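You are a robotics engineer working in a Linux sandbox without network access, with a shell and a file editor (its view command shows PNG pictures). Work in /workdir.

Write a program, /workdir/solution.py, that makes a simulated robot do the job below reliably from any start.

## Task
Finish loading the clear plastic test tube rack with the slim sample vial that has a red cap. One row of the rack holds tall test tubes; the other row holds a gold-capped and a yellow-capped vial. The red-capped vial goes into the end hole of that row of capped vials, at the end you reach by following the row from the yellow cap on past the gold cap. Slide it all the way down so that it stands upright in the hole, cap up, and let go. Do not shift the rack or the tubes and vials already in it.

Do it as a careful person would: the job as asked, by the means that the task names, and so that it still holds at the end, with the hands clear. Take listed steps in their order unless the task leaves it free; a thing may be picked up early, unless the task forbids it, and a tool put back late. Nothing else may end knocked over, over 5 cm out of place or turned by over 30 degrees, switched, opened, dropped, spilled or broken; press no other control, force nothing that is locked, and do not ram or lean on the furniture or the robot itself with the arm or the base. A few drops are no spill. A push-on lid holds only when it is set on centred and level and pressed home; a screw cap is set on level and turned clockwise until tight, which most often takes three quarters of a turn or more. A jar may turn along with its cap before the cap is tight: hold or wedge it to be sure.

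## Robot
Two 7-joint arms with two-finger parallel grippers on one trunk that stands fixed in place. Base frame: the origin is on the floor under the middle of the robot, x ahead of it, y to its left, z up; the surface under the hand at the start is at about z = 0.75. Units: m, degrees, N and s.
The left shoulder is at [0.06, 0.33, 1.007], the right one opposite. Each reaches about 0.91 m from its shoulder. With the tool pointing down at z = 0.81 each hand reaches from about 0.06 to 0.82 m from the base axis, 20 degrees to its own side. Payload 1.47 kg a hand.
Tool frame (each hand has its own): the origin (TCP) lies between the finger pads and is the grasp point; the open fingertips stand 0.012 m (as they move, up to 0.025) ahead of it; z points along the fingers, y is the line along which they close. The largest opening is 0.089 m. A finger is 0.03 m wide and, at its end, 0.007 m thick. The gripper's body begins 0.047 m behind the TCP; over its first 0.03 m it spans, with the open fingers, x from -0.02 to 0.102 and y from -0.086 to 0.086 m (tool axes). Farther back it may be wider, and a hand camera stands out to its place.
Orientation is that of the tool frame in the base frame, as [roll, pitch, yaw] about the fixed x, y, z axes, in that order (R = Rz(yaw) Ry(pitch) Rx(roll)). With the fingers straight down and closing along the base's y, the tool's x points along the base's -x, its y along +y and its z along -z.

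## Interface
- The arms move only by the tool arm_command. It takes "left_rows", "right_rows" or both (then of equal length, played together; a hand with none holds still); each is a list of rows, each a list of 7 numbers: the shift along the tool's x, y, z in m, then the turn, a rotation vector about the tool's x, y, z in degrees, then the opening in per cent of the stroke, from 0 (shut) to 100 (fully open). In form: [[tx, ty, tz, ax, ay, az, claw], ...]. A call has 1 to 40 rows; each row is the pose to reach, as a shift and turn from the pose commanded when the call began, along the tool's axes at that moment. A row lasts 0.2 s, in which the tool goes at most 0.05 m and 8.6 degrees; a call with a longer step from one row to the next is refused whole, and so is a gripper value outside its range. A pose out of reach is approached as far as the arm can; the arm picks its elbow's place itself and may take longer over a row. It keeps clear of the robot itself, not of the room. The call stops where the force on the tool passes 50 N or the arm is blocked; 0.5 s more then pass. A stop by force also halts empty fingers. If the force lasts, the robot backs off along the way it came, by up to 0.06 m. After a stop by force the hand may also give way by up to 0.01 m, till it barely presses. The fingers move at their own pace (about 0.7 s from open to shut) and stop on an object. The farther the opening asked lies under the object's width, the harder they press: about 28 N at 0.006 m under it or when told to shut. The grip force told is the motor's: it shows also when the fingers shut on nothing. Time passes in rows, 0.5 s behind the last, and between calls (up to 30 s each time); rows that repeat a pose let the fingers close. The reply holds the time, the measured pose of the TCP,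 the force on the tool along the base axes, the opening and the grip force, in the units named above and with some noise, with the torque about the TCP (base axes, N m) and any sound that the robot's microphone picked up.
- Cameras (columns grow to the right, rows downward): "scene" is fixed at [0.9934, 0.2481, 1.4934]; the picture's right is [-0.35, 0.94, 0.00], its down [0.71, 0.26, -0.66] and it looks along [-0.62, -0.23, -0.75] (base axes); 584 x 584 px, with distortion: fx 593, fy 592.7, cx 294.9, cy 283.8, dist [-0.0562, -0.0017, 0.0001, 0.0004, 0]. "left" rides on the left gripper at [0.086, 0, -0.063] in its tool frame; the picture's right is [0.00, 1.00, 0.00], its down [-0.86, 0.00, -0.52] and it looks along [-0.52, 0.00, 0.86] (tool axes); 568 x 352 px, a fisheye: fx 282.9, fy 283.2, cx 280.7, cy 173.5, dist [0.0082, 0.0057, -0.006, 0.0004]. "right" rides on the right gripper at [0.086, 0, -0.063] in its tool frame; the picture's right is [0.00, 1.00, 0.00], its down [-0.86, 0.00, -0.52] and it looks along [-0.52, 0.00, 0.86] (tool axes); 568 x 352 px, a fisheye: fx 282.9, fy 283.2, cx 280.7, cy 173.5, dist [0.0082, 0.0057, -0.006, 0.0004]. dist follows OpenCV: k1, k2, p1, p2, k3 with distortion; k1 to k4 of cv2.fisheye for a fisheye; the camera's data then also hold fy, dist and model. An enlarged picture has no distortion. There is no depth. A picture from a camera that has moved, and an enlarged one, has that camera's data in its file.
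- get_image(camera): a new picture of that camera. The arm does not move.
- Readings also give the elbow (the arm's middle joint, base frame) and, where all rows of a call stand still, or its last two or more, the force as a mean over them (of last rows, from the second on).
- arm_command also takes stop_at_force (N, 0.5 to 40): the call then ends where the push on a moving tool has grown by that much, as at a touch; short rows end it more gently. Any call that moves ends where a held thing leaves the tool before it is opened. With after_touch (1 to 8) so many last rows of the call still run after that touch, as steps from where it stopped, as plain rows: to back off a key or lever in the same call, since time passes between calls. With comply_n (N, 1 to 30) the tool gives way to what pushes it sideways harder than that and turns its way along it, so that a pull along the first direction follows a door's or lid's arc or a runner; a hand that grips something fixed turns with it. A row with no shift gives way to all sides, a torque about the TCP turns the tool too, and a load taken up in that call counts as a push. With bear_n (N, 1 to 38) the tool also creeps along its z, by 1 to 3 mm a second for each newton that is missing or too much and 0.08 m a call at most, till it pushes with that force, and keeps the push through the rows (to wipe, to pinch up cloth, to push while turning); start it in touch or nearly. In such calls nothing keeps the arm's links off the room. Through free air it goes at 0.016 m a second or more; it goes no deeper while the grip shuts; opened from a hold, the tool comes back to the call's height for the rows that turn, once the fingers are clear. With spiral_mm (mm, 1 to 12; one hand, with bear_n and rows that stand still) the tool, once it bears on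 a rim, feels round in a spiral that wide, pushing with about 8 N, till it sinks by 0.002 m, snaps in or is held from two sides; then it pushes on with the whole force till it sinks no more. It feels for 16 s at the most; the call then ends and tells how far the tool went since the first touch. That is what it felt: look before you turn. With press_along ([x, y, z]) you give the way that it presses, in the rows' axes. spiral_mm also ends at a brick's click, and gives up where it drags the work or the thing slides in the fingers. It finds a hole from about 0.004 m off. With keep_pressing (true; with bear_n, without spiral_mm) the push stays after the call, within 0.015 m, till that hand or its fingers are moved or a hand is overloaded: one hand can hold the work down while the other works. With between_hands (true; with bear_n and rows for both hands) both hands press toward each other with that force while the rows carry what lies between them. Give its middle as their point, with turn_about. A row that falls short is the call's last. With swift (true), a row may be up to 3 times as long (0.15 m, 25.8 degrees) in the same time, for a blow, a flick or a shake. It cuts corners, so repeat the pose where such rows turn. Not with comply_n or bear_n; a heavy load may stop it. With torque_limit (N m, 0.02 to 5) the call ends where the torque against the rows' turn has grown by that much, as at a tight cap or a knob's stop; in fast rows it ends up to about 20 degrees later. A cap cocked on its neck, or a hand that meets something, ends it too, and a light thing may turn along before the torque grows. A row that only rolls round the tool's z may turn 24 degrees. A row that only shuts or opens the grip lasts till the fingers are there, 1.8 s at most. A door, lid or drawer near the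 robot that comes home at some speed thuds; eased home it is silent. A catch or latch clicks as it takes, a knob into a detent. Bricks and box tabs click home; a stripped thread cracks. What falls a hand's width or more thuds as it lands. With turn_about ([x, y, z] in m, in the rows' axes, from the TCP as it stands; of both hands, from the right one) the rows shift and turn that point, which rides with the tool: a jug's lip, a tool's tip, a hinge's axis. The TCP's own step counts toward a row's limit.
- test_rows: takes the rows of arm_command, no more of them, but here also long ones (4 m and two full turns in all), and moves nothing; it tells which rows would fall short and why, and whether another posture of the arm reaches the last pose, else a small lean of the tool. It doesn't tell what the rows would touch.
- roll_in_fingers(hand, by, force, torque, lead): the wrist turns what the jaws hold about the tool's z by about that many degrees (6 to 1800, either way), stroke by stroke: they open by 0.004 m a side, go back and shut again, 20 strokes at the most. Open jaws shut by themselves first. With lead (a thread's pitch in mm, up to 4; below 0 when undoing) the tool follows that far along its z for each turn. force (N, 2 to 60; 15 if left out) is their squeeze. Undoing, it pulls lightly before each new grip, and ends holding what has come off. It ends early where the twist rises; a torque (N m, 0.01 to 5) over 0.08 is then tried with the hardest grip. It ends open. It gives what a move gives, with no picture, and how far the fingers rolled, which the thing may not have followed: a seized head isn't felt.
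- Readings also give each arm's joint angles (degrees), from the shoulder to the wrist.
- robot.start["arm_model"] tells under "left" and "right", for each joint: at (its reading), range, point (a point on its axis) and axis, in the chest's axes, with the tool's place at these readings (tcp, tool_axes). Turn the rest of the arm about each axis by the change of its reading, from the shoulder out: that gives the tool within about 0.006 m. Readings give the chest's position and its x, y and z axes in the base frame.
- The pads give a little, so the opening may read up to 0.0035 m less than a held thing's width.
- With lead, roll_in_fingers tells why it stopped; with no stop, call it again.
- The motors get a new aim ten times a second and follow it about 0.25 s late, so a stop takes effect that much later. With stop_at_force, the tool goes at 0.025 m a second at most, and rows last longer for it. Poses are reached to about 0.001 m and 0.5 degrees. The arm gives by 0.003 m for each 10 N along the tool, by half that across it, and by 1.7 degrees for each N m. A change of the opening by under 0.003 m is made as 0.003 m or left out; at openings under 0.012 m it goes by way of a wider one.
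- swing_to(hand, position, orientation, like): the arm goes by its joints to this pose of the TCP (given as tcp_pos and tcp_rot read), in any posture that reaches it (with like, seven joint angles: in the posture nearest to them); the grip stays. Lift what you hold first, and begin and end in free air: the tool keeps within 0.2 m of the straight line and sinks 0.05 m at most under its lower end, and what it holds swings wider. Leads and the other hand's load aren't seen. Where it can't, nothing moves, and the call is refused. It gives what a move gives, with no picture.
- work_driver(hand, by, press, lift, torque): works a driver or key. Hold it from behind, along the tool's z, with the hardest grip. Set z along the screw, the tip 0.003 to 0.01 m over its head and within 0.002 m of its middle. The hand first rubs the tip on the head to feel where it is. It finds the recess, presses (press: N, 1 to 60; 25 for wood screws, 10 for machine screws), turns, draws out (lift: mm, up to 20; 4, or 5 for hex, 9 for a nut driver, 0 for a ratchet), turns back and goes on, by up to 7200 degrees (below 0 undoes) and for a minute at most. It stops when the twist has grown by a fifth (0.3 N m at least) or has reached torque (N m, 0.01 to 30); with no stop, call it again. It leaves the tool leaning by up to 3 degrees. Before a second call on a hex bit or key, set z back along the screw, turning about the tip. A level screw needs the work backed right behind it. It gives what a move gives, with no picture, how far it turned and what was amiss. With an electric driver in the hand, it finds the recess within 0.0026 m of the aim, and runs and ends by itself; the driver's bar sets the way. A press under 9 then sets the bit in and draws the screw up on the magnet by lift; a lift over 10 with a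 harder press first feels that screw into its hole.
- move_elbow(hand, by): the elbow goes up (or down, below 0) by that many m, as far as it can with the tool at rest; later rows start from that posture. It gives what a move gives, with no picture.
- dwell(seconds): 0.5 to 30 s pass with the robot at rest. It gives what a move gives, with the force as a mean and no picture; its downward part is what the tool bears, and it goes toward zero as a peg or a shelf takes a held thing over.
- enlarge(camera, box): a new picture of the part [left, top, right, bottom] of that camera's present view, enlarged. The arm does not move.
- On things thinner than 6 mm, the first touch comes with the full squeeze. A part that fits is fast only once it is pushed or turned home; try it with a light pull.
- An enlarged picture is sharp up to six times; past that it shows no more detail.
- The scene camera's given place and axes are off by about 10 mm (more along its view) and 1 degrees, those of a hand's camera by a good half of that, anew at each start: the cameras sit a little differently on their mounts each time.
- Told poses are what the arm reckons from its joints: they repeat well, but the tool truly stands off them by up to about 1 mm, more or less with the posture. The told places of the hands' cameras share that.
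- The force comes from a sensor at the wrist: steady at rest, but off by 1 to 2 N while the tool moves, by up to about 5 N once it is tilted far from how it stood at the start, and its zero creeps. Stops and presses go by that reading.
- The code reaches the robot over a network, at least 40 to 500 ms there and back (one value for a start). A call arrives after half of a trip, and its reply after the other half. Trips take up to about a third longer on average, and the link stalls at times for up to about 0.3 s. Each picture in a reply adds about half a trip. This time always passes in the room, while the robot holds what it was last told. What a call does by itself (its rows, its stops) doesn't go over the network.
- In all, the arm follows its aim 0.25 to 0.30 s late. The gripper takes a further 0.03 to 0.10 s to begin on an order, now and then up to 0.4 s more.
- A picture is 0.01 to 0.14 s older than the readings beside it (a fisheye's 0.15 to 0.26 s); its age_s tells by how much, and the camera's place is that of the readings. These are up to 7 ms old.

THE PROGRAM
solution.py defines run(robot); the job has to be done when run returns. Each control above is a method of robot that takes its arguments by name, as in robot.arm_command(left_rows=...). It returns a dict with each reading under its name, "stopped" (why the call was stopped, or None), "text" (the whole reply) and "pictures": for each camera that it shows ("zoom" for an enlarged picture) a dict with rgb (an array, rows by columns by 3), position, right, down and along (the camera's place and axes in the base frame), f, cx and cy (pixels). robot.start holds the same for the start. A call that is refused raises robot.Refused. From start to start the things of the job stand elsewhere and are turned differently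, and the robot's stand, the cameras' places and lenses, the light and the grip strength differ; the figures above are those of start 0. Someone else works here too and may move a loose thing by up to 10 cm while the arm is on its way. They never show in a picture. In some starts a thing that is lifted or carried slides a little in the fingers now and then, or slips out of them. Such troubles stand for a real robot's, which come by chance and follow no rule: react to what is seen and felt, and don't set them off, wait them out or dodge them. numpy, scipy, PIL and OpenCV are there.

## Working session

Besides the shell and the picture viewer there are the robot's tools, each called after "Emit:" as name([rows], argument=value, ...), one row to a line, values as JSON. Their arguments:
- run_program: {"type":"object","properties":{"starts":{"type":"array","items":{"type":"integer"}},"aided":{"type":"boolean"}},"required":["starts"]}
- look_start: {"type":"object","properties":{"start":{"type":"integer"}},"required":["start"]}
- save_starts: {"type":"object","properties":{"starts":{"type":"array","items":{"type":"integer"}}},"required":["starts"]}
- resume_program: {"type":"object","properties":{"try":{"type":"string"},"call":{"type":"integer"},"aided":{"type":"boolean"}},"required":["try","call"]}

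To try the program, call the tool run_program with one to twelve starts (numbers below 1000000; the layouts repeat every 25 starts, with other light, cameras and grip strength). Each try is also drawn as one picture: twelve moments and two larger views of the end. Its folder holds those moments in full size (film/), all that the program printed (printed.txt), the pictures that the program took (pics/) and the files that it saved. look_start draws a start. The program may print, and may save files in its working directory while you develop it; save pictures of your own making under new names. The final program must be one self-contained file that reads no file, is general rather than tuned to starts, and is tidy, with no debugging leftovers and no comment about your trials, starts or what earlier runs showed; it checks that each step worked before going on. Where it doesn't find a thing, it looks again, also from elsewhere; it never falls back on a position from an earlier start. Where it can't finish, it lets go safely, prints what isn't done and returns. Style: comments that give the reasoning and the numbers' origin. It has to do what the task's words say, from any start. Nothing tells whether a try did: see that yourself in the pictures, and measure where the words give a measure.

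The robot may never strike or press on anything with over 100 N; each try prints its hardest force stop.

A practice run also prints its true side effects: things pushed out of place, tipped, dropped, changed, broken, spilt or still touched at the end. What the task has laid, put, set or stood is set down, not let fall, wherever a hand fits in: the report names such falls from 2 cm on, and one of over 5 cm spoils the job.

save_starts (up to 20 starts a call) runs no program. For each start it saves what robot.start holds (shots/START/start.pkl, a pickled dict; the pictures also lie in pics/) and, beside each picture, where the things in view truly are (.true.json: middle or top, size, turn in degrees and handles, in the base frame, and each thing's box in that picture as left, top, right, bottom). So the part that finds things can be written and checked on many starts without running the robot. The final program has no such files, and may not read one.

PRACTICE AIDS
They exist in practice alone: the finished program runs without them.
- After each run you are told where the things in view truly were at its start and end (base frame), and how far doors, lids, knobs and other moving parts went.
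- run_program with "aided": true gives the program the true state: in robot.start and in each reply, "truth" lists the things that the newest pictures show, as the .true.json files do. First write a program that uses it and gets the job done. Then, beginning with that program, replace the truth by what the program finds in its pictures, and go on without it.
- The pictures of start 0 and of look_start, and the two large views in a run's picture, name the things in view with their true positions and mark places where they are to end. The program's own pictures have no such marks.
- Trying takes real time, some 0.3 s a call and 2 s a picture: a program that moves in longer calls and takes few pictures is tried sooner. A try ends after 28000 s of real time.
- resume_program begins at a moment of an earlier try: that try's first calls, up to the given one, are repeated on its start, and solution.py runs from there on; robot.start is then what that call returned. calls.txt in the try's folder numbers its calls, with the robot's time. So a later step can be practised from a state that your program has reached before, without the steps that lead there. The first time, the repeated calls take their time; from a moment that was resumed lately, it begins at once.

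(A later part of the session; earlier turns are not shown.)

View /workdir/pics/a.png

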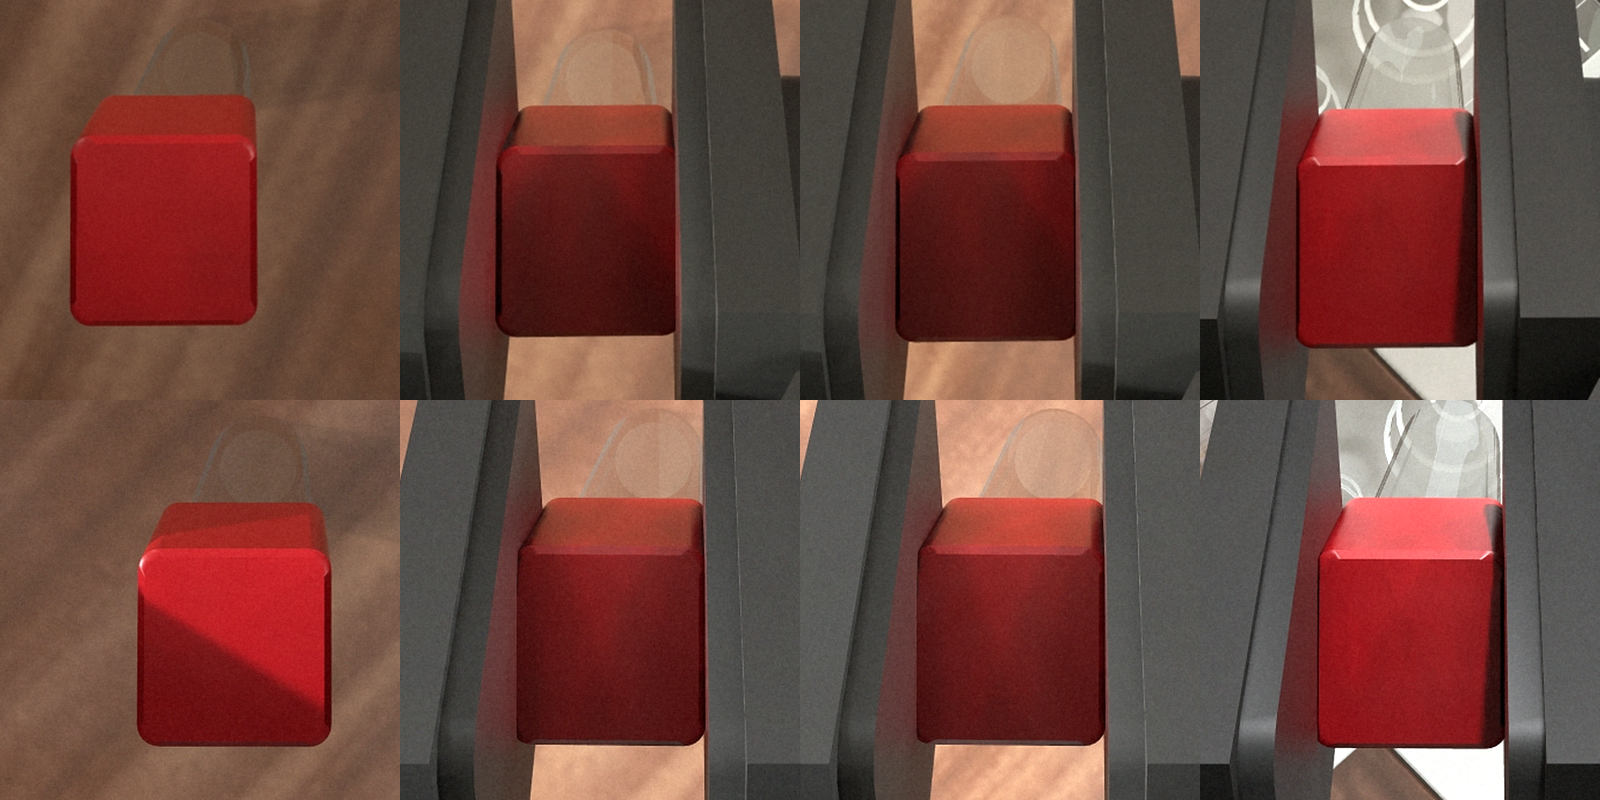

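```bash
cd /workdir && ls && wc -l see.py act.py dev.py && cat see.py
```

```text
M.pkl
act.py
base.py
dev.py
geo.py
k2.py
kin.py
mont.py
per.py
pics
runs
see.py
shots
solution.py
start0
t1.py
t2.py
t3.py
t4.py
t5.py
t6.py
t7.py
t8.py
truth.py
  314 see.py
  269 act.py
   41 dev.py
  624 total
from dataclasses import dataclass, replace
from functools import cached_property

import cv2
import numpy as np
from scipy import ndimage
from scipy.optimize import least_squares
from scipy.spatial.transform import Rotation

TABLE_Z = 0.75
COLUMNS = 6
PITCH = 0.025
ROW_GAP = 0.029
FLOOR = 0.007
RIM = (0.1565, 0.0071, 0.0012)
HOLE_RINGS = ((0.0653, 0.00885, 0.0009), (0.0363, 0.00885, 0.0009), (0.0062, 0.00475, 0.0009))
YELLOW_Z = 0.092
GOLD_Z = 0.080
CAP_HALF = np.array([0.00675, 0.00675, 0.0109])
CAP_BEVEL = 0.0015
CAP_Z = 0.080
UP = np.array([0.0, 0.0, 1.0])

def turn(vector):
    return Rotation.from_rotvec(vector).as_matrix()

def turn_of(matrix):
    return Rotation.from_matrix(matrix).as_rotvec()

def unit(v):
    return v / np.linalg.norm(v, axis=-1, keepdims=True)

def circle(count):
    angle = np.arange(count) * 2 * np.pi / count
    return np.stack([np.cos(angle), np.sin(angle), 0 * angle], -1)

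def sample(image, pixels):
    return ndimage.map_coordinates(image, [pixels[..., 1], pixels[..., 0]], order=1)

def mounted(picture, mount):
    axes = turn(turn_of(np.column_stack([picture[k] for k in ("right", "down", "along")])))
    return picture["position"] + axes @ mount[:3], axes @ turn(mount[3:])

class View:
    def __init__(self, picture, mount=np.zeros(6)):
        self.picture = picture
        self.rgb = picture["rgb"].astype(np.float32)
        self.place, self.axes = mounted(picture, mount)
        self.focal = np.array([picture["f"], picture.get("fy", picture["f"])])
        self.centre = np.array([picture["cx"], picture["cy"]])

    def bend(self, radius):
        k = self.picture.get("dist")
        if k is None:
            return radius
        if self.picture.get("model") == "fisheye":
            angle = np.arctan(radius)
            return angle * np.polyval([*k[::-1], 1], angle**2)
        return radius * np.polyval([k[4], k[1], k[0], 1], np.minimum(radius**2, 2))

    def project(self, points):
        local = (points - self.place) @ self.axes
        flat = local[..., :2] / np.maximum(local[..., 2:], 1e-6)
        radius = np.linalg.norm(flat, axis=-1, keepdims=True) + 1e-9
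        return self.centre + self.focal * flat * self.bend(radius) / radius

    def rays(self, pixels):
        flat = (pixels - self.centre) / self.focal
        bent = np.linalg.norm(flat, axis=-1, keepdims=True) + 1e-9
        table = np.tan(np.linspace(0, 1.4, 2000))
        flat = flat * np.interp(bent, self.bend(table), table) / bent
        return unit(np.concatenate([flat, np.ones_like(bent)], -1)) @ self.axes.T

    def reach(self, ray, z):
        return self.place + ray * (z - self.place[2]) / ray[2]

    def scale(self, points):
        return self.focal[0] / np.maximum((points - self.place) @ self.axes[:, 2], 1e-3)

    def plan(self, middle, half, cell):
        steps = np.arange(-half, half, cell)
        grid = middle + np.stack([*np.meshgrid(steps, steps), np.zeros((len(steps),) * 2)], -1)
        pixels = self.project(grid).astype(np.float32)
        return cv2.remap(self.rgb, pixels[..., 0], pixels[..., 1], cv2.INTER_LINEAR), grid

    @cached_property
    def slopes(self):
        white = np.log(self.rgb.min(-1) + 20)
        return [ndimage.gaussian_filter(white, 0.8, order=o) for o in ((0, 1), (1, 0))]

    @cached_property
    def redness(self):
        rgb = cv2.GaussianBlur(self.rgb, (0, 0), 0.7)
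        return (rgb[..., 0] - rgb[..., 1:].max(-1)) / (rgb[..., 0] + 15)

    @cached_property
    def crimson(self):
        rgb = cv2.GaussianBlur(self.rgb, (0, 0), 0.7)
        return rgb @ np.float32([1, -2, 1]) / (rgb[..., 0] + 15)


@dataclass
class Rack:
    origin: np.ndarray
    axes: np.ndarray
    tubes: tuple = ()
    empty: tuple = ()
    target: int = 0

    def world(self, local):
        return self.origin + np.asarray(local) @ self.axes.T

    def moved(self, change):
        pivot = self.world([np.mean(self.tubes) * PITCH, ROW_GAP, RIM[0]])
        spin = turn(change[3:])
        return replace(self, origin=pivot + change[:3] + spin @ (self.origin - pivot), axes=spin @ self.axes)

    def rims(self):
        return np.array([(column * PITCH, ROW_GAP, *RIM) for column in self.tubes])

    @property
    def seat(self):
        return self.world([self.target * PITCH, 0, FLOOR])

def hole_rings(holes):
    return np.array([(column * PITCH, row * ROW_GAP, *ring) for column, row in holes for ring in HOLE_RINGS])

def yellow_spots(view, middle, half):
    image, grid = view.plan(np.array([*middle[:2], TABLE_Z + YELLOW_Z]), half, 0.001)
    red, green, blue = np.moveaxis(image, -1, 0)
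    mask = (green > 0.72 * red) & (green < 1.15 * red) & (blue < 0.4 * green) & (green > 50)
    mask = cv2.morphologyEx(mask.astype(np.uint8), cv2.MORPH_CLOSE, np.ones((3, 3)))
    count, labels, stats, _ = cv2.connectedComponentsWithStats(mask)
    return [grid[labels == i].mean(0) for i in range(1, count) if 80 < stats[i, cv2.CC_STAT_AREA] < 1200]

def rim_map(view, middle, cell):
    image, grid = view.plan(middle, COLUMNS * PITCH, cell)
    white = cv2.GaussianBlur(np.log(image.min(-1) + 20), (0, 0), 0.8)

    def shifted(layer, by):
        matrix = np.float32([[1, 0, -by[0] / cell], [0, 1, -by[1] / cell]])
        return cv2.warpAffine(layer, matrix, layer.shape[::-1], borderMode=cv2.BORDER_REPLICATE)

    score = 0
    for way in circle(24):
        brighter = sum(np.clip((white - shifted(white, side * way)) / 0.15, -1, 1) for side in (-0.0015, 0.0015))
        score += shifted(brighter, RIM[1] * way) / 48
    return cv2.dilate(score, np.ones((3, 3))), grid[0, 0]

def spot_rack(view, middle, half):
    cell = 0.0005
    along = circle(240)
    across = np.cross(UP, along)
    columns = np.arange(1 - COLUMNS, COLUMNS)
    steps = np.linspace(-0.005, 0.005, 11)
    shifts = np.stack([*np.meshgrid(steps, steps), np.zeros((11, 11))], -1).reshape(-1, 3)
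    tubes = shifts[:, None, None] + ROW_GAP * across[:, None] + columns[:, None] * PITCH * along[:, None]
    best, rack = 0.5, None
    for seen in yellow_spots(view, middle, half):
        for table in TABLE_Z + (view.place[2] - TABLE_Z - RIM[0]) * np.linspace(-0.075, 0.075, 7):
            origin = view.reach(seen - view.place, table + YELLOW_Z) - YELLOW_Z * UP
            score, corner = rim_map(view, origin + RIM[0] * UP, cell)
            scores = sample(score, (origin + tubes - corner) / cell)
            total = np.sort(scores)[..., 1 - COLUMNS:].mean(-1)
            i, j = np.unravel_index(total.argmax(), total.shape)
            if total[i, j] > best:
                best = total[i, j]
                found = columns[scores[i, j] > 0.6 * best]
                rack = Rack(origin + shifts[i], np.column_stack([along[j], across[j], UP]), tuple(found))
    return rack

def ring_bars(view, rack, rings, offsets):
    local = rings[:, None, :3] + rings[:, None, 3:4] * circle(36)
    pixels = view.project(rack.world(local))
    normal = unit((np.roll(pixels, -1, 1) - np.roll(pixels, 1, 1))[..., ::-1] * [1, -1] + 1e-9)
    step = normal * view.scale(rack.world(local))[..., None]

    def slope(side):
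        at = pixels[:, :, None] + step[:, :, None] * (offsets + side * rings[:, 4, None, None] / 2)[..., None]
        return sum(sample(view.slopes[k], at) * normal[..., k, None] for k in (0, 1))

    return local, pixels, step, np.sqrt(np.maximum(slope(-1), 0) * np.maximum(-slope(1), 0))

def ring_evidence(view, rack, rings):
    bars = ring_bars(view, rack, rings, np.linspace(-0.0002, 0.0002, 3))[3].max(-1)
    return (bars / (bars + 0.01)).mean(-1)

def fit_rings(view, rack, rings, reaches):
    change = np.zeros(6)
    doubt = np.array([0.01] * 3 + [np.radians(1)] * 3)
    for reach in reaches:
        offsets = np.linspace(-reach, reach, 41)
        local, pixels, step, bars = ring_bars(view, rack.moved(change), rings, offsets)
        peak = (bars * np.exp(-0.5 * (offsets / reach) ** 2)).argmax(-1)
        seen = (peak > 0) & (peak < len(offsets) - 1) & (bars.max(-1) > 0.008)
        local, step = local[seen], step[seen]
        pixels = pixels[seen] + step * offsets[peak[seen], None]
        gauge = step / (step**2).sum(-1, keepdims=True)

        def misses(x):
            off = ((view.project(rack.moved(x).world(local)) - pixels) * gauge).sum(-1)
            return np.r_[off / (reach / 5), x / doubt]

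        change = least_squares(misses, change, loss="cauchy", x_scale=doubt).x
    return rack.moved(change)

def fit_rack(view, rack, holes):
    rack = fit_rings(view, rack, rack.rims(), (0.003, 0.0015, 0.0007))
    rings = hole_rings(holes)
    leans = [rack.moved(np.r_[0, 0, 0, angle * rack.axes[:, 0]]) for angle in np.radians(np.linspace(-3, 3, 41))]
    rack = max(leans, key=lambda guess: ring_evidence(view, guess, rings).sum())
    return fit_rings(view, rack, np.vstack([rack.rims(), rings]), (0.001, 0.0007, 0.0005))

def calibrate(sightings):
    def misses(x):
        mount, origin, axes = x[:6], x[6:9], turn(x[9] * UP)
        out = [mount[:3] / 0.006, mount[3:] / np.radians(0.7), [(origin[2] - TABLE_Z) / 0.001]]
        for view, seen in sightings:
            place, looks = mounted(view.picture, mount)
            back = axes @ seen.axes.T
            out += [(origin + back @ (view.place - seen.origin) - place) / 0.0005,
                    turn_of(back @ view.axes @ looks.T) / np.radians(0.1)]
        return np.concatenate(out)

    last = sightings[-1][1]
    fit = least_squares(misses, np.r_[np.zeros(6), last.origin, turn_of(last.axes)[2]], x_scale=0.001)
    return fit.x[:6], replace(last, origin=fit.x[6:9], axes=turn(fit.x[9] * UP)), fit.fun

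CORNERS = np.array([(x, y, z) for x in (-1, 1) for y in (-1, 1) for z in (-1, 1)]) * (CAP_HALF - CAP_BEVEL)

def read_layout(sightings):
    tubes = sorted({column for _, rack in sightings for column in rack.tubes})
    columns = np.arange(max(tubes) + 1 - COLUMNS, min(tubes) + COLUMNS)
    holes = [(column, row) for column in columns for row in (0, 1)]
    evidence = np.mean([ring_evidence(view, rack, hole_rings(holes)).reshape(len(holes), -1).mean(1) for view, rack in sightings], 0)
    empty = [hole for hole, seen in zip(holes, evidence) if seen > 0.4 and not (hole[1] and hole[0] in tubes)]

    def warmth(column):
        top = [column * PITCH, 0, GOLD_Z] + 0.003 * circle(12)
        green, blue = np.median([[sample(view.rgb[..., k], view.project(rack.world(top))) for k in (1, 2)] for view, rack in sightings], (0, 2))
        return 1 - blue / (green + 1)

    tint = {column: warmth(column) for column in columns if column}
    gold = max(tint, key=tint.get)
    if tint[gold] < np.median(list(tint.values())) + 0.12:
        return None
    target = gold
    while (target + np.sign(gold), 0) in empty:
        target += np.sign(gold)
    if target == gold:
        return None
    return dict(tubes=tuple(tubes), empty=tuple(hole for hole in empty if hole not in ((0, 0), (gold, 0))), target=target)

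def red_spots(view, z):
    count, labels, stats, middles = cv2.connectedComponentsWithStats((view.redness > 0.6).astype(np.uint8))
    found = []
    for i in range(1, count):
        ray = view.rays(middles[i])
        if ray[2] > -0.2:
            continue
        place = view.reach(ray, z)
        area = stats[i, cv2.CC_STAT_AREA] * (np.linalg.norm(place - view.place) / view.focal[0]) ** 2
        if 40e-6 < area < 900e-6:
            mask = labels == i
            redness = np.percentile(view.redness[mask], 70)
            if redness > 0.63 and np.percentile(view.rgb[mask][:, 0], 70) > 80:
                found.append((redness, place, mask))
    return [spot[1:] for spot in sorted(found, key=lambda spot: -spot[0])]

def outline_planes(view, mask):
    _, parts = cv2.connectedComponents((view.crimson > 0.42).astype(np.uint8))
    mask = parts == np.bincount(parts[mask]).argmax()
    rays = view.rays(cv2.convexHull(cv2.findNonZero(mask.astype(np.uint8)))[:, 0].astype(float))
    sight = unit(rays.mean(0))
    side = unit(np.cross(view.axes[:, 1], sight))
    ways = circle(72) @ np.array([side, np.cross(sight, side), sight])
    extent = (rays @ ways.T / (rays @ sight)[:, None]).max(0)
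    return unit(ways - extent[:, None] * sight)

def fit_cap(view, mask, guess):
    normals = outline_planes(view, mask)

    def gaps(x):
        corners = x[:3] + CORNERS @ turn(x[3] * UP).T - view.place
        return ((corners @ normals.T).max(0) + CAP_BEVEL) / 0.0001

    fits = [least_squares(gaps, np.r_[guess, yaw], loss="soft_l1", x_scale=[0.001] * 3 + [0.1]) for yaw in np.radians([0, 30, 60])]
    fit = min(fits, key=lambda f: f.cost)
    return fit.x[:3], np.degrees(fit.x[3]) % 90, np.sqrt(np.mean(fit.fun**2)) * 0.0001

def cap_marks(view, top, axes):
    """axes: forward, left, up"""
    cell = 0.00005
    ahead, aside = np.arange(-0.022, 0.026, cell), np.arange(-0.011, 0.011, cell)
    pixels = view.project(top + ahead[:, None, None] * axes[:, 0] + aside[:, None] * axes[:, 1])
    crimson = sample(view.crimson, pixels[:, abs(aside) < 0.0025]).mean(1)
    runs, count = ndimage.label(ndimage.binary_closing(crimson > 0.33, np.ones(25)))
    if not count:
        return None
    run = np.flatnonzero(runs == 1 + np.bincount(runs)[1:].argmax())
    if len(run) * cell < 0.009:
        return None
    slope = ndimage.gaussian_filter1d(sample(view.rgb @ np.float32([1, -2, 1]), pixels[:, abs(aside) < 0.0025]).mean(1), 2, order=1)

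    def peak(values, places, middle, reach):
        near = np.flatnonzero(abs(places - middle) < reach)
        i = near[values[near].argmax()]
        window = slice(max(i - 3, 0), i + 4)
        return np.average(places[window], weights=np.maximum(values[window] - values[i] / 2, 1e-9))

    back, front = peak(slope, ahead, ahead[run[0]], 0.0009), peak(-slope, ahead, ahead[run[-1]], 0.0005)
    red = np.log(sample(view.rgb[..., 0], pixels[(ahead > back + 0.002) & (ahead < back + 0.009)]).mean(0) + 10)
    groove = ndimage.gaussian_filter1d(red, 3, order=2)
    return np.array([back, front, peak(groove, aside, -0.0065, 0.0035), peak(groove, aside, 0.0065, 0.0035)])
```

```bash
cd /workdir && cat act.py && cat dev.py && ls runs | tail -40
```

```text
def slide_of(marks, first, eye):
    """eye: camera (ahead, up) from the top's middle."""
    corners = np.array([(a, u) for a in (-1, 1) for u in (-1, 1)]) * (CAP_HALF[1:] - CAP_BEVEL)

    def predict(x):
        spin = np.array([[np.cos(x[2]), np.sin(x[2])], [-np.sin(x[2]), np.cos(x[2])]])
        ahead, up = ((corners - [0, CAP_HALF[2]]) @ spin.T + x[:2]).T
        zoom = eye[1] / (eye[1] - up)
        middle = eye[0] + (ahead - eye[0]) * zoom
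        return np.array([(middle - CAP_BEVEL * zoom).min(), (middle + CAP_BEVEL * zoom).max(), (first[3] - first[2]) * eye[1] / (eye[1] - x[1])])

    change = np.array([*(marks - first)[:2], marks[3] - marks[2] - first[3] + first[2]])
    if np.abs(change[:2]).max() < 0.00012:
        return np.zeros(3)
    start = predict(np.zeros(3))
    return least_squares(lambda x: np.r_[(predict(x) - start - change) / [0.00005, 0.00005, 0.0001], x / [0.005, 0.005, 0.05]], np.zeros(3), x_scale=[0.001, 0.001, 0.01]).x


SHOULDER = np.array([0.06, -0.33, 1.007])
STROKE = 0.0887
POSTURE = [20, 30, 25, 100, -30, 35, 60]
TILT = 35
GRASP_POINT = np.array([-0.003, 0.0, 0.015])


class GiveUp(Exception):
    pass


def hand_axes(heading, tilt, roll=0):
    return Rotation.from_euler("ZYXZ"[:3], [heading, -tilt, 180], degrees=True).as_matrix() @ turn(np.radians(roll) * UP)


def bearing(way):
    return np.degrees(np.arctan2(way[1], way[0]))


def wrap(angle, period=360):
    return (angle + period / 2) % period - period / 2


def level(heading):
    return turn(np.radians(heading) * UP)


class Arm:
    def __init__(self, robot, hand):
        self.robot, self.hand = robot, hand
        self.reading = robot.start
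        self.place, self.axes = self.pose
        self.claw = 100.0

    @property
    def pose(self):
        angles = self.reading[f"{self.hand}_tcp_rot"]
        return np.array(self.reading[f"{self.hand}_tcp_pos"]), Rotation.from_euler("xyz", angles, degrees=True).as_matrix()

    @property
    def width(self):
        return self.reading[f"{self.hand}_gripper_width"]

    def arrived(self, place, axes):
        now = self.pose
        there = not self.reading["stopped"] and np.linalg.norm(now[0] - place) < 0.002 and np.linalg.norm(turn_of(now[1] @ axes.T)) < np.radians(1)
        self.place, self.axes = (place, axes) if there else now
        return there

    def move(self, place, axes=None, step=0.03, **options):
        axes = self.axes if axes is None else axes
        shift = self.axes.T @ (place - self.place)
        spin = np.degrees(turn_of(self.axes.T @ axes))
        count = int(np.clip(np.ceil(max(np.linalg.norm(shift) / step, np.linalg.norm(spin) / 7)), 1, 40))
        rows = [[*(np.r_[shift, spin] * i / count).tolist(), self.claw] for i in range(1, count + 1)]
        self.reading = self.robot.arm_command(**{f"{self.hand}_rows": rows}, **options)
        return self.arrived(place, axes)

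    def swing(self, place, axes):
        angles = Rotation.from_matrix(axes).as_euler("xyz", degrees=True)
        try:
            self.reading = self.robot.swing_to(hand=self.hand, position=place.tolist(), orientation=angles.tolist(), like=POSTURE)
        except self.robot.Refused:
            return False
        return self.arrived(place, axes)

    def grip(self, width):
        self.claw = 100 * width / STROKE
        self.reading = self.robot.arm_command(**{f"{self.hand}_rows": [[0] * 6 + [self.claw]]})


class Job:
    def __init__(self, robot):
        self.robot = robot
        self.arm = Arm(robot, "right")
        self.mount = np.zeros(6)
        self.rack = None
        self.grasp = None
        eye = View(robot.start["pictures"]["right"])
        self.eye_place = self.arm.axes.T @ (eye.place - self.arm.place)
        self.eye_axes = self.arm.axes.T @ eye.axes
        self.lens = eye.picture

    def look(self, camera="right"):
        return View(self.robot.get_image(camera=camera)["pictures"][camera], self.mount * (camera == "right"))

    def zoom(self, points, margin):
        place, axes = self.arm.pose
        eye = dict(zip(("right", "down", "along"), (axes @ self.eye_axes).T), position=place + axes @ self.eye_place)
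        pixels = View({**self.lens, **eye}, self.mount).project(points[:, None] + margin * circle(8)).reshape(-1, 2)
        size = np.array(self.lens["rgb"].shape[1::-1])
        low, high = np.clip(pixels.min(0), 0, size), np.clip(pixels.max(0), 0, size)
        half = np.clip((high - low).max() / 2, size[0] / 12, size[1] / 2)
        middle = np.clip((low + high) / 2, half, size - half)
        box = np.r_[middle - half, middle + half].astype(int).tolist()
        return View(self.robot.enlarge(camera="right", box=box)["pictures"]["zoom"], self.mount)

    def find_rack(self):
        view = View(self.robot.start["pictures"]["scene"])
        return spot_rack(view, [0.6, 0], 0.45)

    def survey(self, rack):
        sightings = []
        for tilt, roll, margin in ((40, 30, 0.05), (35, 70, 0.03), (40, -5, 0.03)):
            middle = rack.world([np.mean(rack.tubes) * PITCH, 0.01, 0.127])
            middle[2] = TABLE_Z + 0.127
            axes = hand_axes(bearing(middle - SHOULDER), tilt, roll)
            sight = axes @ self.eye_axes[:, 2]
            if not self.arm.swing(middle + sight * 0.225 / sight[2] - axes @ self.eye_place, axes):
                continue
            ends = rack.world([(c * PITCH, ROW_GAP * row, z) for c in (min(rack.tubes), max(rack.tubes)) for row, z in ((0, 0), (0, YELLOW_Z), (1, RIM[0]))])
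            ends[:, 2] += TABLE_Z - rack.origin[2]
            view = self.zoom(ends, margin)
            view = View(view.picture)
            seen = spot_rack(view, middle, 0.15)
            if seen is None:
                continue
            columns = range(max(seen.tubes) + 1 - COLUMNS, min(seen.tubes) + COLUMNS)
            rack = fit_rack(view, seen, [(c, row) for c in columns for row in (0, 1) if c not in (seen.tubes if row else [0])])
            sightings.append((view, rack))
        self.mount, rack, misses = calibrate(sightings)
        layout = read_layout(sightings)
        self.rack = replace(rack, **layout)
        note("survey", len(sightings), self.mount[:3] * 1000, np.degrees(self.mount[3:]), np.abs(misses[7:]).max(), layout, seat=self.rack.seat)

    def pick_axes(self, cap, yaw):
        way = (cap - SHOULDER)[:2]
        best = bearing(way) - np.interp(np.linalg.norm(way), [0.35, 0.75], [100, 30])
        return hand_axes(best + wrap(yaw - best, 90), TILT)

    def measure_cap(self, guess, margin):
        view = self.zoom(guess[None], margin)
        for place, mask in red_spots(view, TABLE_Z + CAP_Z):
            cap, yaw, miss = fit_cap(view, mask, place)
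            note("cap", yaw, miss * 1000, cap=cap)
            return cap, yaw
        return None

    def pick(self, cap):
        arm = self.arm
        arm.grip(0.05)
        axes = self.pick_axes(cap, -45)
        arm.swing(cap + 0.15 * UP - axes @ GRASP_POINT, axes)
        for attempt in range(5):
            spots = red_spots(self.look(), TABLE_Z + CAP_Z)
            cap, yaw = self.measure_cap(spots[0][0], 0.02)
            cap[2] = TABLE_Z + CAP_Z
            axes = self.pick_axes(cap, yaw)
            arm.swing(cap + 0.12 * UP - axes @ GRASP_POINT, axes)
            for height in (0.045, 0, None):
                found = self.measure_cap(cap, 0.018)
                if found is None or np.linalg.norm((found[0] - cap)[:2]) > (0.002 if height is None else 0.01):
                    break
                cap, yaw = found
                if height is None:
                    return cap
                cap[2] = TABLE_Z + CAP_Z
                heading = bearing(arm.axes[:, 2])
                axes = hand_axes(heading + wrap(yaw - heading, 90), TILT)
                arm.move(cap + height * UP - axes @ GRASP_POINT, axes, step=0.02 if height else 0.01)
            arm.move(np.r_[arm.place[:2], TABLE_Z + 0.245])

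    def close(self, cap):
        arm = self.arm
        arm.grip(0.022)
        arm.grip(0)
        view = self.zoom(cap[None], 0.018)
        left = -arm.pose[1][:, 1]
        ahead = unit(np.cross(left, UP))
        axes = np.column_stack([ahead, left, np.cross(ahead, left)])
        top = cap + CAP_HALF[2] * UP
        marks = cap_marks(view, top, axes)
        self.grasp = (view.axes.T @ (top - view.place), view.axes.T @ axes, marks)
        self.top_in_tool = arm.pose[1].T @ (top - arm.pose[0])
        note("closed", arm.width, marks * 1000, self.top_in_tool * 1000)

    def held(self):
        """foot and axis in the tool frame"""
        place, tool = self.arm.pose
        view = self.zoom((place + tool @ self.top_in_tool - CAP_HALF[2] * UP)[None], 0.018)
        top, axes, first = view.place + view.axes @ self.grasp[0], view.axes @ self.grasp[1], self.grasp[2]
        marks = cap_marks(view, top, axes) if self.arm.width > 0.01 else None
        if marks is None:
            raise GiveUp("lost")
        slide = slide_of(marks, first, ((view.place - top) @ axes)[[0, 2]])
        top = top + axes @ [slide[0], first[2:].mean(), slide[1]]
        up = axes @ [np.sin(slide[2]), 0, np.cos(slide[2])]
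        foot = top - (CAP_Z + CAP_HALF[2]) * up
        note("held", self.arm.width, (marks - first) * 1000, slide * [1000, 1000, 57.3], foot=foot, up=up)
        return tool.T @ (foot - place), tool.T @ up

    def pose_for(self, held, place, heading):
        foot, up = held
        axes = hand_axes(heading, np.degrees(np.arctan2(up[0], -up[2])))
        return place - axes @ foot, axes

    def refit(self):
        rack = self.rack
        view = self.zoom(rack.world([(rack.target * PITCH, 0, 0), (0, 0, YELLOW_Z), *rack.rims()[:3, :3]]), 0.01)
        seen = fit_rack(view, rack, rack.empty)
        note("refit", (seen.seat - rack.seat) * 1000, np.degrees(turn_of(seen.axes @ rack.axes.T)), np.sort(ring_evidence(view, seen, seen.rims())), ring_evidence(view, seen, hole_rings(rack.empty)).mean(), seat=seen.seat)
        self.rack = seen

    def insert(self):
        arm = self.arm
        arm.move(arm.place + 0.1 * UP, step=0.02)
        held = self.held()
        inward = bearing(self.rack.origin - self.rack.seat)
        heading = inward + np.clip(wrap(bearing(self.rack.seat - SHOULDER) - inward), -41, 41)
        arm.swing(*self.pose_for(held, self.rack.seat + level(heading) @ [-0.12, 0, 0.11], heading))
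        held = self.held()
        self.refit()
        arm.move(*self.pose_for(held, self.rack.seat + 0.1 * UP, heading), step=0.02)
        arm.move(*self.pose_for(held, self.rack.seat + 0.073 * UP, heading), step=0.01)
        for attempt in range(4):
            self.refit()
            held = self.held()
            place, axes = arm.pose
            off = self.rack.seat - (place + axes @ held[0])
            note("off", off * 1000)
            arm.move(*self.pose_for(held, self.rack.seat + 0.063 * UP, heading), step=0.005, stop_at_force=2)
            if arm.move(*self.pose_for(held, self.rack.seat + 0.004 * UP, heading), step=0.005, stop_at_force=2):
                arm.move(arm.place - 0.012 * UP, step=0.001, stop_at_force=2)
            place, axes = arm.pose
            off = self.rack.seat - (place + axes @ held[0])
            note("down", off * 1000, arm.reading["right_force"], arm.reading["stopped"])
            held = self.held()
            if abs(off[2]) < 0.004:
                break
            arm.move(arm.place + (off[2] + 0.073) * UP, step=0.01)
        arm.grip(0.024)
        arm.move(arm.place - 0.05 * arm.axes[:, 2] + 0.03 * UP, step=0.01)
        arm.move(arm.place + 0.05 * UP)
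        self.measure_cap(self.rack.seat + CAP_Z * UP, 0.02)

    def do(self):
        left = Arm(self.robot, "left")
        left.move(np.array([0.36, 0.40, 1.10]), step=0.045)
        self.survey(self.find_rack())
        cap = red_spots(View(self.robot.start["pictures"]["right"], self.mount), TABLE_Z + CAP_Z)[0][0]
        self.close(self.pick(cap))
        self.insert()


def run(robot):
    try:
        Job(robot).do()
    except GiveUp as why:
        print("Not done:", why)


# ---- development harness
import pickle, traceback
np.set_printoptions(precision=2, suppress=True, linewidth=220)
_L = {"log": [], "truth": {}, "lines": []}
def _say(*a):
    _L["lines"].append(" ".join(f"{x:.3f}" if isinstance(x, float) else str(x) for x in a))
def note(name, *a, seat=None, cap=None, foot=None, up=None):
    T = _L["truth"]; x = []
    v = T.get("vial")
    if seat is not None and "hole" in T: x += ["SEATERR", (seat - T["hole"]["top"]) * 1000]
    if cap is not None: x += ["at", cap * 1000]
    if foot is not None: x += ["foot", foot * 1000, "up", np.degrees(up[:2])]
    if (cap is not None or foot is not None) and v: x += ["TRUE", v["centre"], v["yaw"], v["tilt"], v.get("foot_top_z")]
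    _say(name, *a, *x)
class _Proxy:
    def __init__(s, robot):
        s._r = robot; s.start = robot.start; s.Refused = robot.Refused; s._t(robot.start); s.last = robot.start
    def _t(s, o):
        for t in o.get("truth", []):
            if "red-capped" in t["name"]: _L["truth"]["vial"] = t
            if "hole" in t["name"]: _L["truth"]["hole"] = t
    def __getattr__(s, n):
        def f(**k):
            try: o = getattr(s._r, n)(**k)
            except s._r.Refused as e:
                _say("  REFUSED", n, str(e)[:300]); raise
            s._t(o); _L["log"].append((n, k, dict(o)))
            if "right_tcp_pos" in o and n != "get_image":
                extra = o["text"].split("1.0]]")[-1].strip()[:200]
                _say("  #%d" % len(_L["log"]), n[:5], o["t"], o["right_tcp_pos"], np.round(o["right_joint angles"]).astype(int), o["right_force"], o["right_gripper_width"], (o["stopped"] or "")[:90], extra)
            return o
        return f
_run = run
def run(robot):
    try: _run(_Proxy(robot))
    except Exception: print(traceback.format_exc()[-700:])
    finally:
        open("notes.txt", "w").write("\n".join(_L["lines"]) + "\n")
        pickle.dump((dict(robot.start), _L["log"]), open("log.pkl", "wb"))
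003_start0
004_start0
005_start0
006_start1
006_start15
006_start17
006_start2
006_start22
006_start23
006_start24
006_start9
007_start22
007_start3
007_start9
008_start100
008_start101
008_start102
008_start104
008_start105
008_start106
008_start107
008_start108
008_start110
008_start111
008_start112
008_start113
009_start1014
009_start2016
009_start3018
009_start4019
009_start5020
009_start6021
009_start77023
009_start880024
```

```bash
cd /workdir && ls runs/009_start1014 runs/009_start1014/pics runs/009_start1014/film && cat runs/009_start1014/notes.txt | cut -c1-220 && cat kin.py mont.py
```

```text
runs/009_start1014:
calls.txt
film
film.png
log.pkl
notes.txt
pics
printed.txt
solution.py

runs/009_start1014/film:
00_0s.png
01_10s.png
02_10s.png
03_17s.png
04_23s.png
05_28s.png
06_28s.png
07_33s.png
08_39s.png
09_45s.png
10_45s.png
11_50s.png

runs/009_start1014/pics:
000_left.json
000_left.png
000_right.json
000_right.png
000_scene.json
000_scene.png
004_zoom.json
004_zoom.png
006_zoom.json
006_zoom.png
009_zoom.json
009_zoom.png
013_right.json
013_right.png
014_zoom.json
014_zoom.png
016_zoom.json
016_zoom.png
018_zoom.json
018_zoom.png
021_zoom.json
021_zoom.png
024_zoom.json
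024_zoom.png
026_zoom.json
026_zoom.png
028_zoom.json
028_zoom.png
029_zoom.json
029_zoom.png
034_zoom.json
034_zoom.png
035_zoom.json
035_zoom.png
040_zoom.json
040_zoom.png
044_zoom.json
044_zoom.png
  #1 arm_c 2.000 [0.4151, -0.2067, 1.084] [  80  -32  -45  117  -22   87 -140] [0.4, -0.5, 0.1] 0.089  
  #2 swing 10.100 [0.7324, 0.0173, 1.0062] [  8  34  25  84 -24  26  42] [0.3, -0.4, 0.4] 0.089  
  #4 swing 13.400 [0.7264, -0.0196, 1.033] [  9  30  20  82 -11  35  71] [0.4, 0.1, 0.3] 0.089  
  #6 swing 17.100 [0.7241, 0.0431, 0.9985] [ -8  47  55  80 -59  36  27] [0.3, -0.3, 0.3] 0.089  
survey 3 [ 5.44  2.28 -7.4 ] [-0.08  0.4   0.22] 1.130 {'tubes': (np.int64(-3), np.int64(-2), np.int64(-1), np.int64(0), np.int64(1)), 'empty': ((np.int64(-4), 0), (np.int64(-4), 1), (np.int64(-3), 0), (np.int64(-1), 0))
  #8 arm_c 20.300 [0.724, 0.0431, 0.9985] [ -8  47  55  80 -59  36  27] [0.4, 0.1, 0.2] 0.050  
  #9 swing 22.600 [0.3846, -0.0643, 0.9939] [-10 -17  61 126 -22  67 104] [0.3, 0.0, -0.1] 0.050  
cap 25.861 0.045 at [390.26 -70.61 832.18]
  #12 swing 24.400 [0.3871, -0.0652, 0.9634] [-45 -28  91 119  -6  72 109] [-0.3, 0.0, -0.1] 0.050  
cap 25.816 0.030 at [389.06 -70.01 831.26]
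  #14 arm_c 25.900 [0.3867, -0.0648, 0.889] [-54 -32 102 124  -2  62 111] [-0.1, -0.3, 0.1] 0.050  
cap 25.985 0.017 at [388.73 -69.66 829.83]
  #16 arm_c 27.700 [0.386, -0.0642, 0.844] [-60 -36 109 126   2  56 112] [0.1, -0.1, 0.0] 0.050  
cap 26.191 0.035 at [388.94 -69.98 829.27]
  #18 arm_c 29.200 [0.3859, -0.0642, 0.8442] [-60 -36 109 126   2  56 112] [-0.1, -0.1, 0.2] 0.022  
  #19 arm_c 30.500 [0.3859, -0.0641, 0.8442] [-59 -36 109 126   2  56 112] [0.0, -0.1, 0.0] 0.014  
closed 0.014 [-6.06  9.97 -7.98  4.52] [ 3.08 -0.16  7.11]
  #21 arm_c 32.200 [0.3857, -0.0637, 0.9438] [-47 -28  93 120  -5  70 110] [0.2, 0.1, 0.0] 0.014  
held 0.014 [-0.4   0.01 -0.08  0.05] [-0.1   1.17 -0.85] foot [387.91 -71.54 849.93] up [-0.39  0.79]
  REFUSED swing_to it found no way there; nothing moved
held 0.014 [-0.4   0.01 -0.04  0.03] [-0.25  0.71 -1.08] foot [388.03 -71.48 849.38] up [-0.5   0.98]
refit [-2.61 -0.19  0.03] [0.2  0.38 0.01] [0. 0. 0. 0. 0.] 0.191
  #25 arm_c 37.500 [0.7683, -0.0156, 0.9518] [-147  -44  162   69   39   41  -46] [0.4, -0.3, 0.4] 0.014  
  #26 arm_c 38.700 [0.7682, -0.016, 0.9244] [-144  -47  158   71   46   39  -50] [0.4, -0.2, 0.4] 0.014  
refit [ 1.88  0.02 -2.08] [-0.4  -0.31 -0.03] [0.   0.34 0.95 0.95 0.96] 0.623
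held 0.014 [-0.37 -0.07 -0.09 -0.02] [-0.22  0.65 -0.7 ] foot [771.75 -15.4  829.96] up [0.03 0.14]
off [  3.74   3.11 -75.33]
  #29 arm_c 40.400 [0.7714, -0.0131, 0.9125] [-142  -49  153   69   51   40  -52] [0.3, -0.2, 0.3] 0.014  
  #30 arm_c 43.400 [0.7716, -0.0137, 0.8527] [-139  -56  149   70   62   38  -59] [0.3, -0.3, -0.1] 0.014  
  #31 arm_c 44.800 [0.7718, -0.0132, 0.8526] [-139  -56  149   69   62   38  -59] [0.3, -0.1, 0.8] 0.014 stopped in row 4 (right hand): the force on the tool changed by as much as was asked; the  stopped in row 4 (right 
down [ 0.25  0.42 -3.52] [0.3, -0.1, 0.8] stopped in row 4 (right hand): the force on the tool changed by as much as was asked; the commanded pose now lies on the row's line, as far along as the tool got
held 0.014 [-0.4  -0.07 -0.1  -0.02] [-0.23  0.71 -0.76] foot [775.29 -12.46 758.62] up [0.03 0.07]
  #33 arm_c 46.100 [0.7719, -0.0132, 0.8526] [-139  -56  149   69   62   38  -59] [0.2, -0.2, 0.3] 0.024  
  #34 arm_c 48.300 [0.7512, -0.0327, 0.9239] [-135  -45  144   78   59   42  -58] [0.1, -0.3, -0.1] 0.024  
  #35 arm_c 49.400 [0.7514, -0.0333, 0.9731] [-134  -42  142   75   54   47  -54] [0.2, -0.3, 0.4] 0.024  
cap 44.872 0.023 at [776.72 -12.14 837.18]
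import pickle, numpy as np
from scipy.spatial.transform import Rotation as Rot
from scipy.optimize import least_squares
S=pickle.load(open('/workdir/shots/0/start.pkl','rb'))
def fk(q,hand='right',all_=False):
    m=S['arm_model'][hand]
    R=np.eye(3);t=np.zeros(3);pts=[]
    for i in range(7):
        p=R@np.array(m['point'][i])+t; a=R@np.array(m['axis'][i]); a/=np.linalg.norm(a)
        pts.append(p+[0,0,1.007])
        Q=Rot.from_rotvec(a*np.radians(q[i]-m['at'][i])).as_matrix()
        R=Q@R; t=Q@(t-p)+p
    P=R@np.array(m['tcp'])+t+[0,0,1.007]; A=R@np.array(m['tool_axes']).T
    return (P,A,pts) if all_ else (P,A)
def ori(az,tilt):
    # fingers point along heading az, tilt from straight down; camera on the lower side
    return (Rot.from_euler('z',az,degrees=True)*Rot.from_euler('y',-tilt,degrees=True)*Rot.from_euler('y',180,degrees=True)).as_matrix()
def ik(P,A,q0=None,hand='right'):
    m=S['arm_model'][hand]
    q0=np.array(m['at'] if q0 is None else q0); rg=np.array(m['range'])
    def r(q):
        p,a=fk(q,hand)
        return np.r_[(p-P)*1000,Rot.from_matrix(a@A.T).as_rotvec()*300,(q-q0)*1e-3]
    s=least_squares(r,q0,bounds=(rg[:,0]+2,rg[:,1]-2))
    return s.x,np.linalg.norm(s.fun[:6])
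if __name__=='__main__':
    np.set_printoptions(precision=0,suppress=True,linewidth=150)
    print(np.round(ori(0,0),2),np.round(ori(0,45),2)*100)
    for h in [(0.774,0.09),(0.724,-0.01)]:
      for z in (0.85,0.95):
        for tilt in (30,35,40,45,50):
            for az in (30,45,55,65):
                q,e=ik(np.array([*h,z]),ori(az,tilt))
                print(h,z,tilt,az,round(e,1),q)
import sys
from PIL import Image, ImageDraw
out=sys.argv[1]; cols=int(sys.argv[2]); fs=sys.argv[3:]
ims=[Image.open(f).convert('RGB') for f in fs]
w=max(i.width for i in ims); h=max(i.height for i in ims)
W=Image.new('RGB',(w*cols,h*((len(ims)+cols-1)//cols)))
for k,i in enumerate(ims):
    ImageDraw.Draw(i).text((3,3),'/'.join(fs[k].split('/')[-2:]),fill=(0,255,0))
    W.paste(i,((k%cols)*w,(k//cols)*h))
W.save(out)
```

View /workdir/start0/pics/000_scene.png

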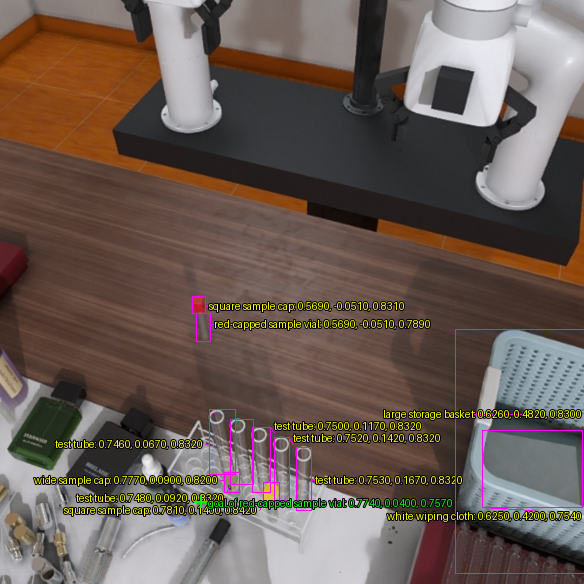

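View /workdir/runs/009_start1014/film.png

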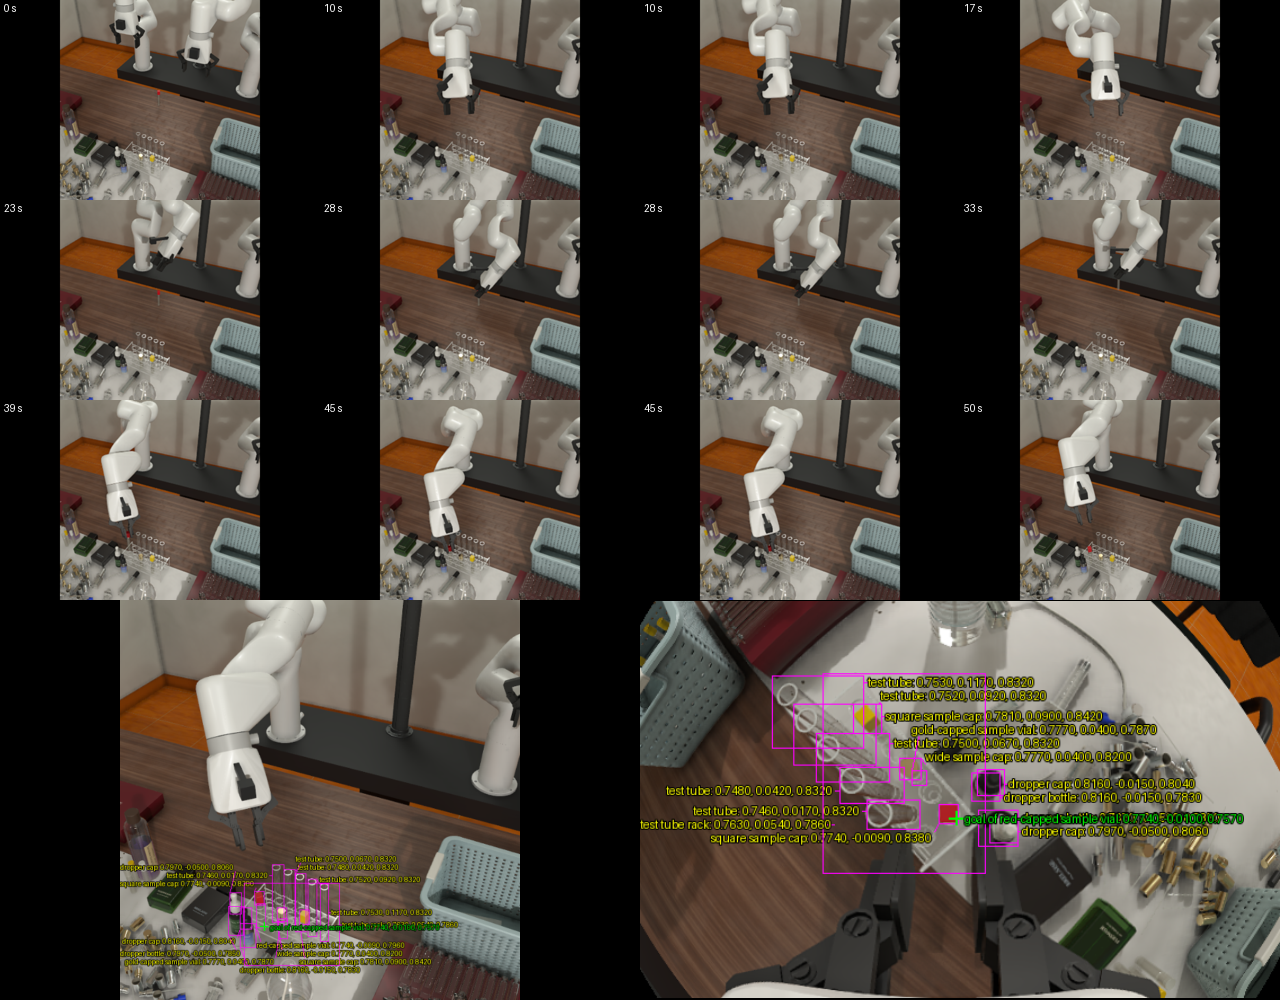

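```bash
cd /workdir && python mont.py pics/m1.png 3 runs/009_start1014/pics/{004,014,018,021,029,034}_zoom.png && python -c "
from PIL import Image; print(Image.open('pics/m1.png').size)"
```

```text
(1704, 1136)
```

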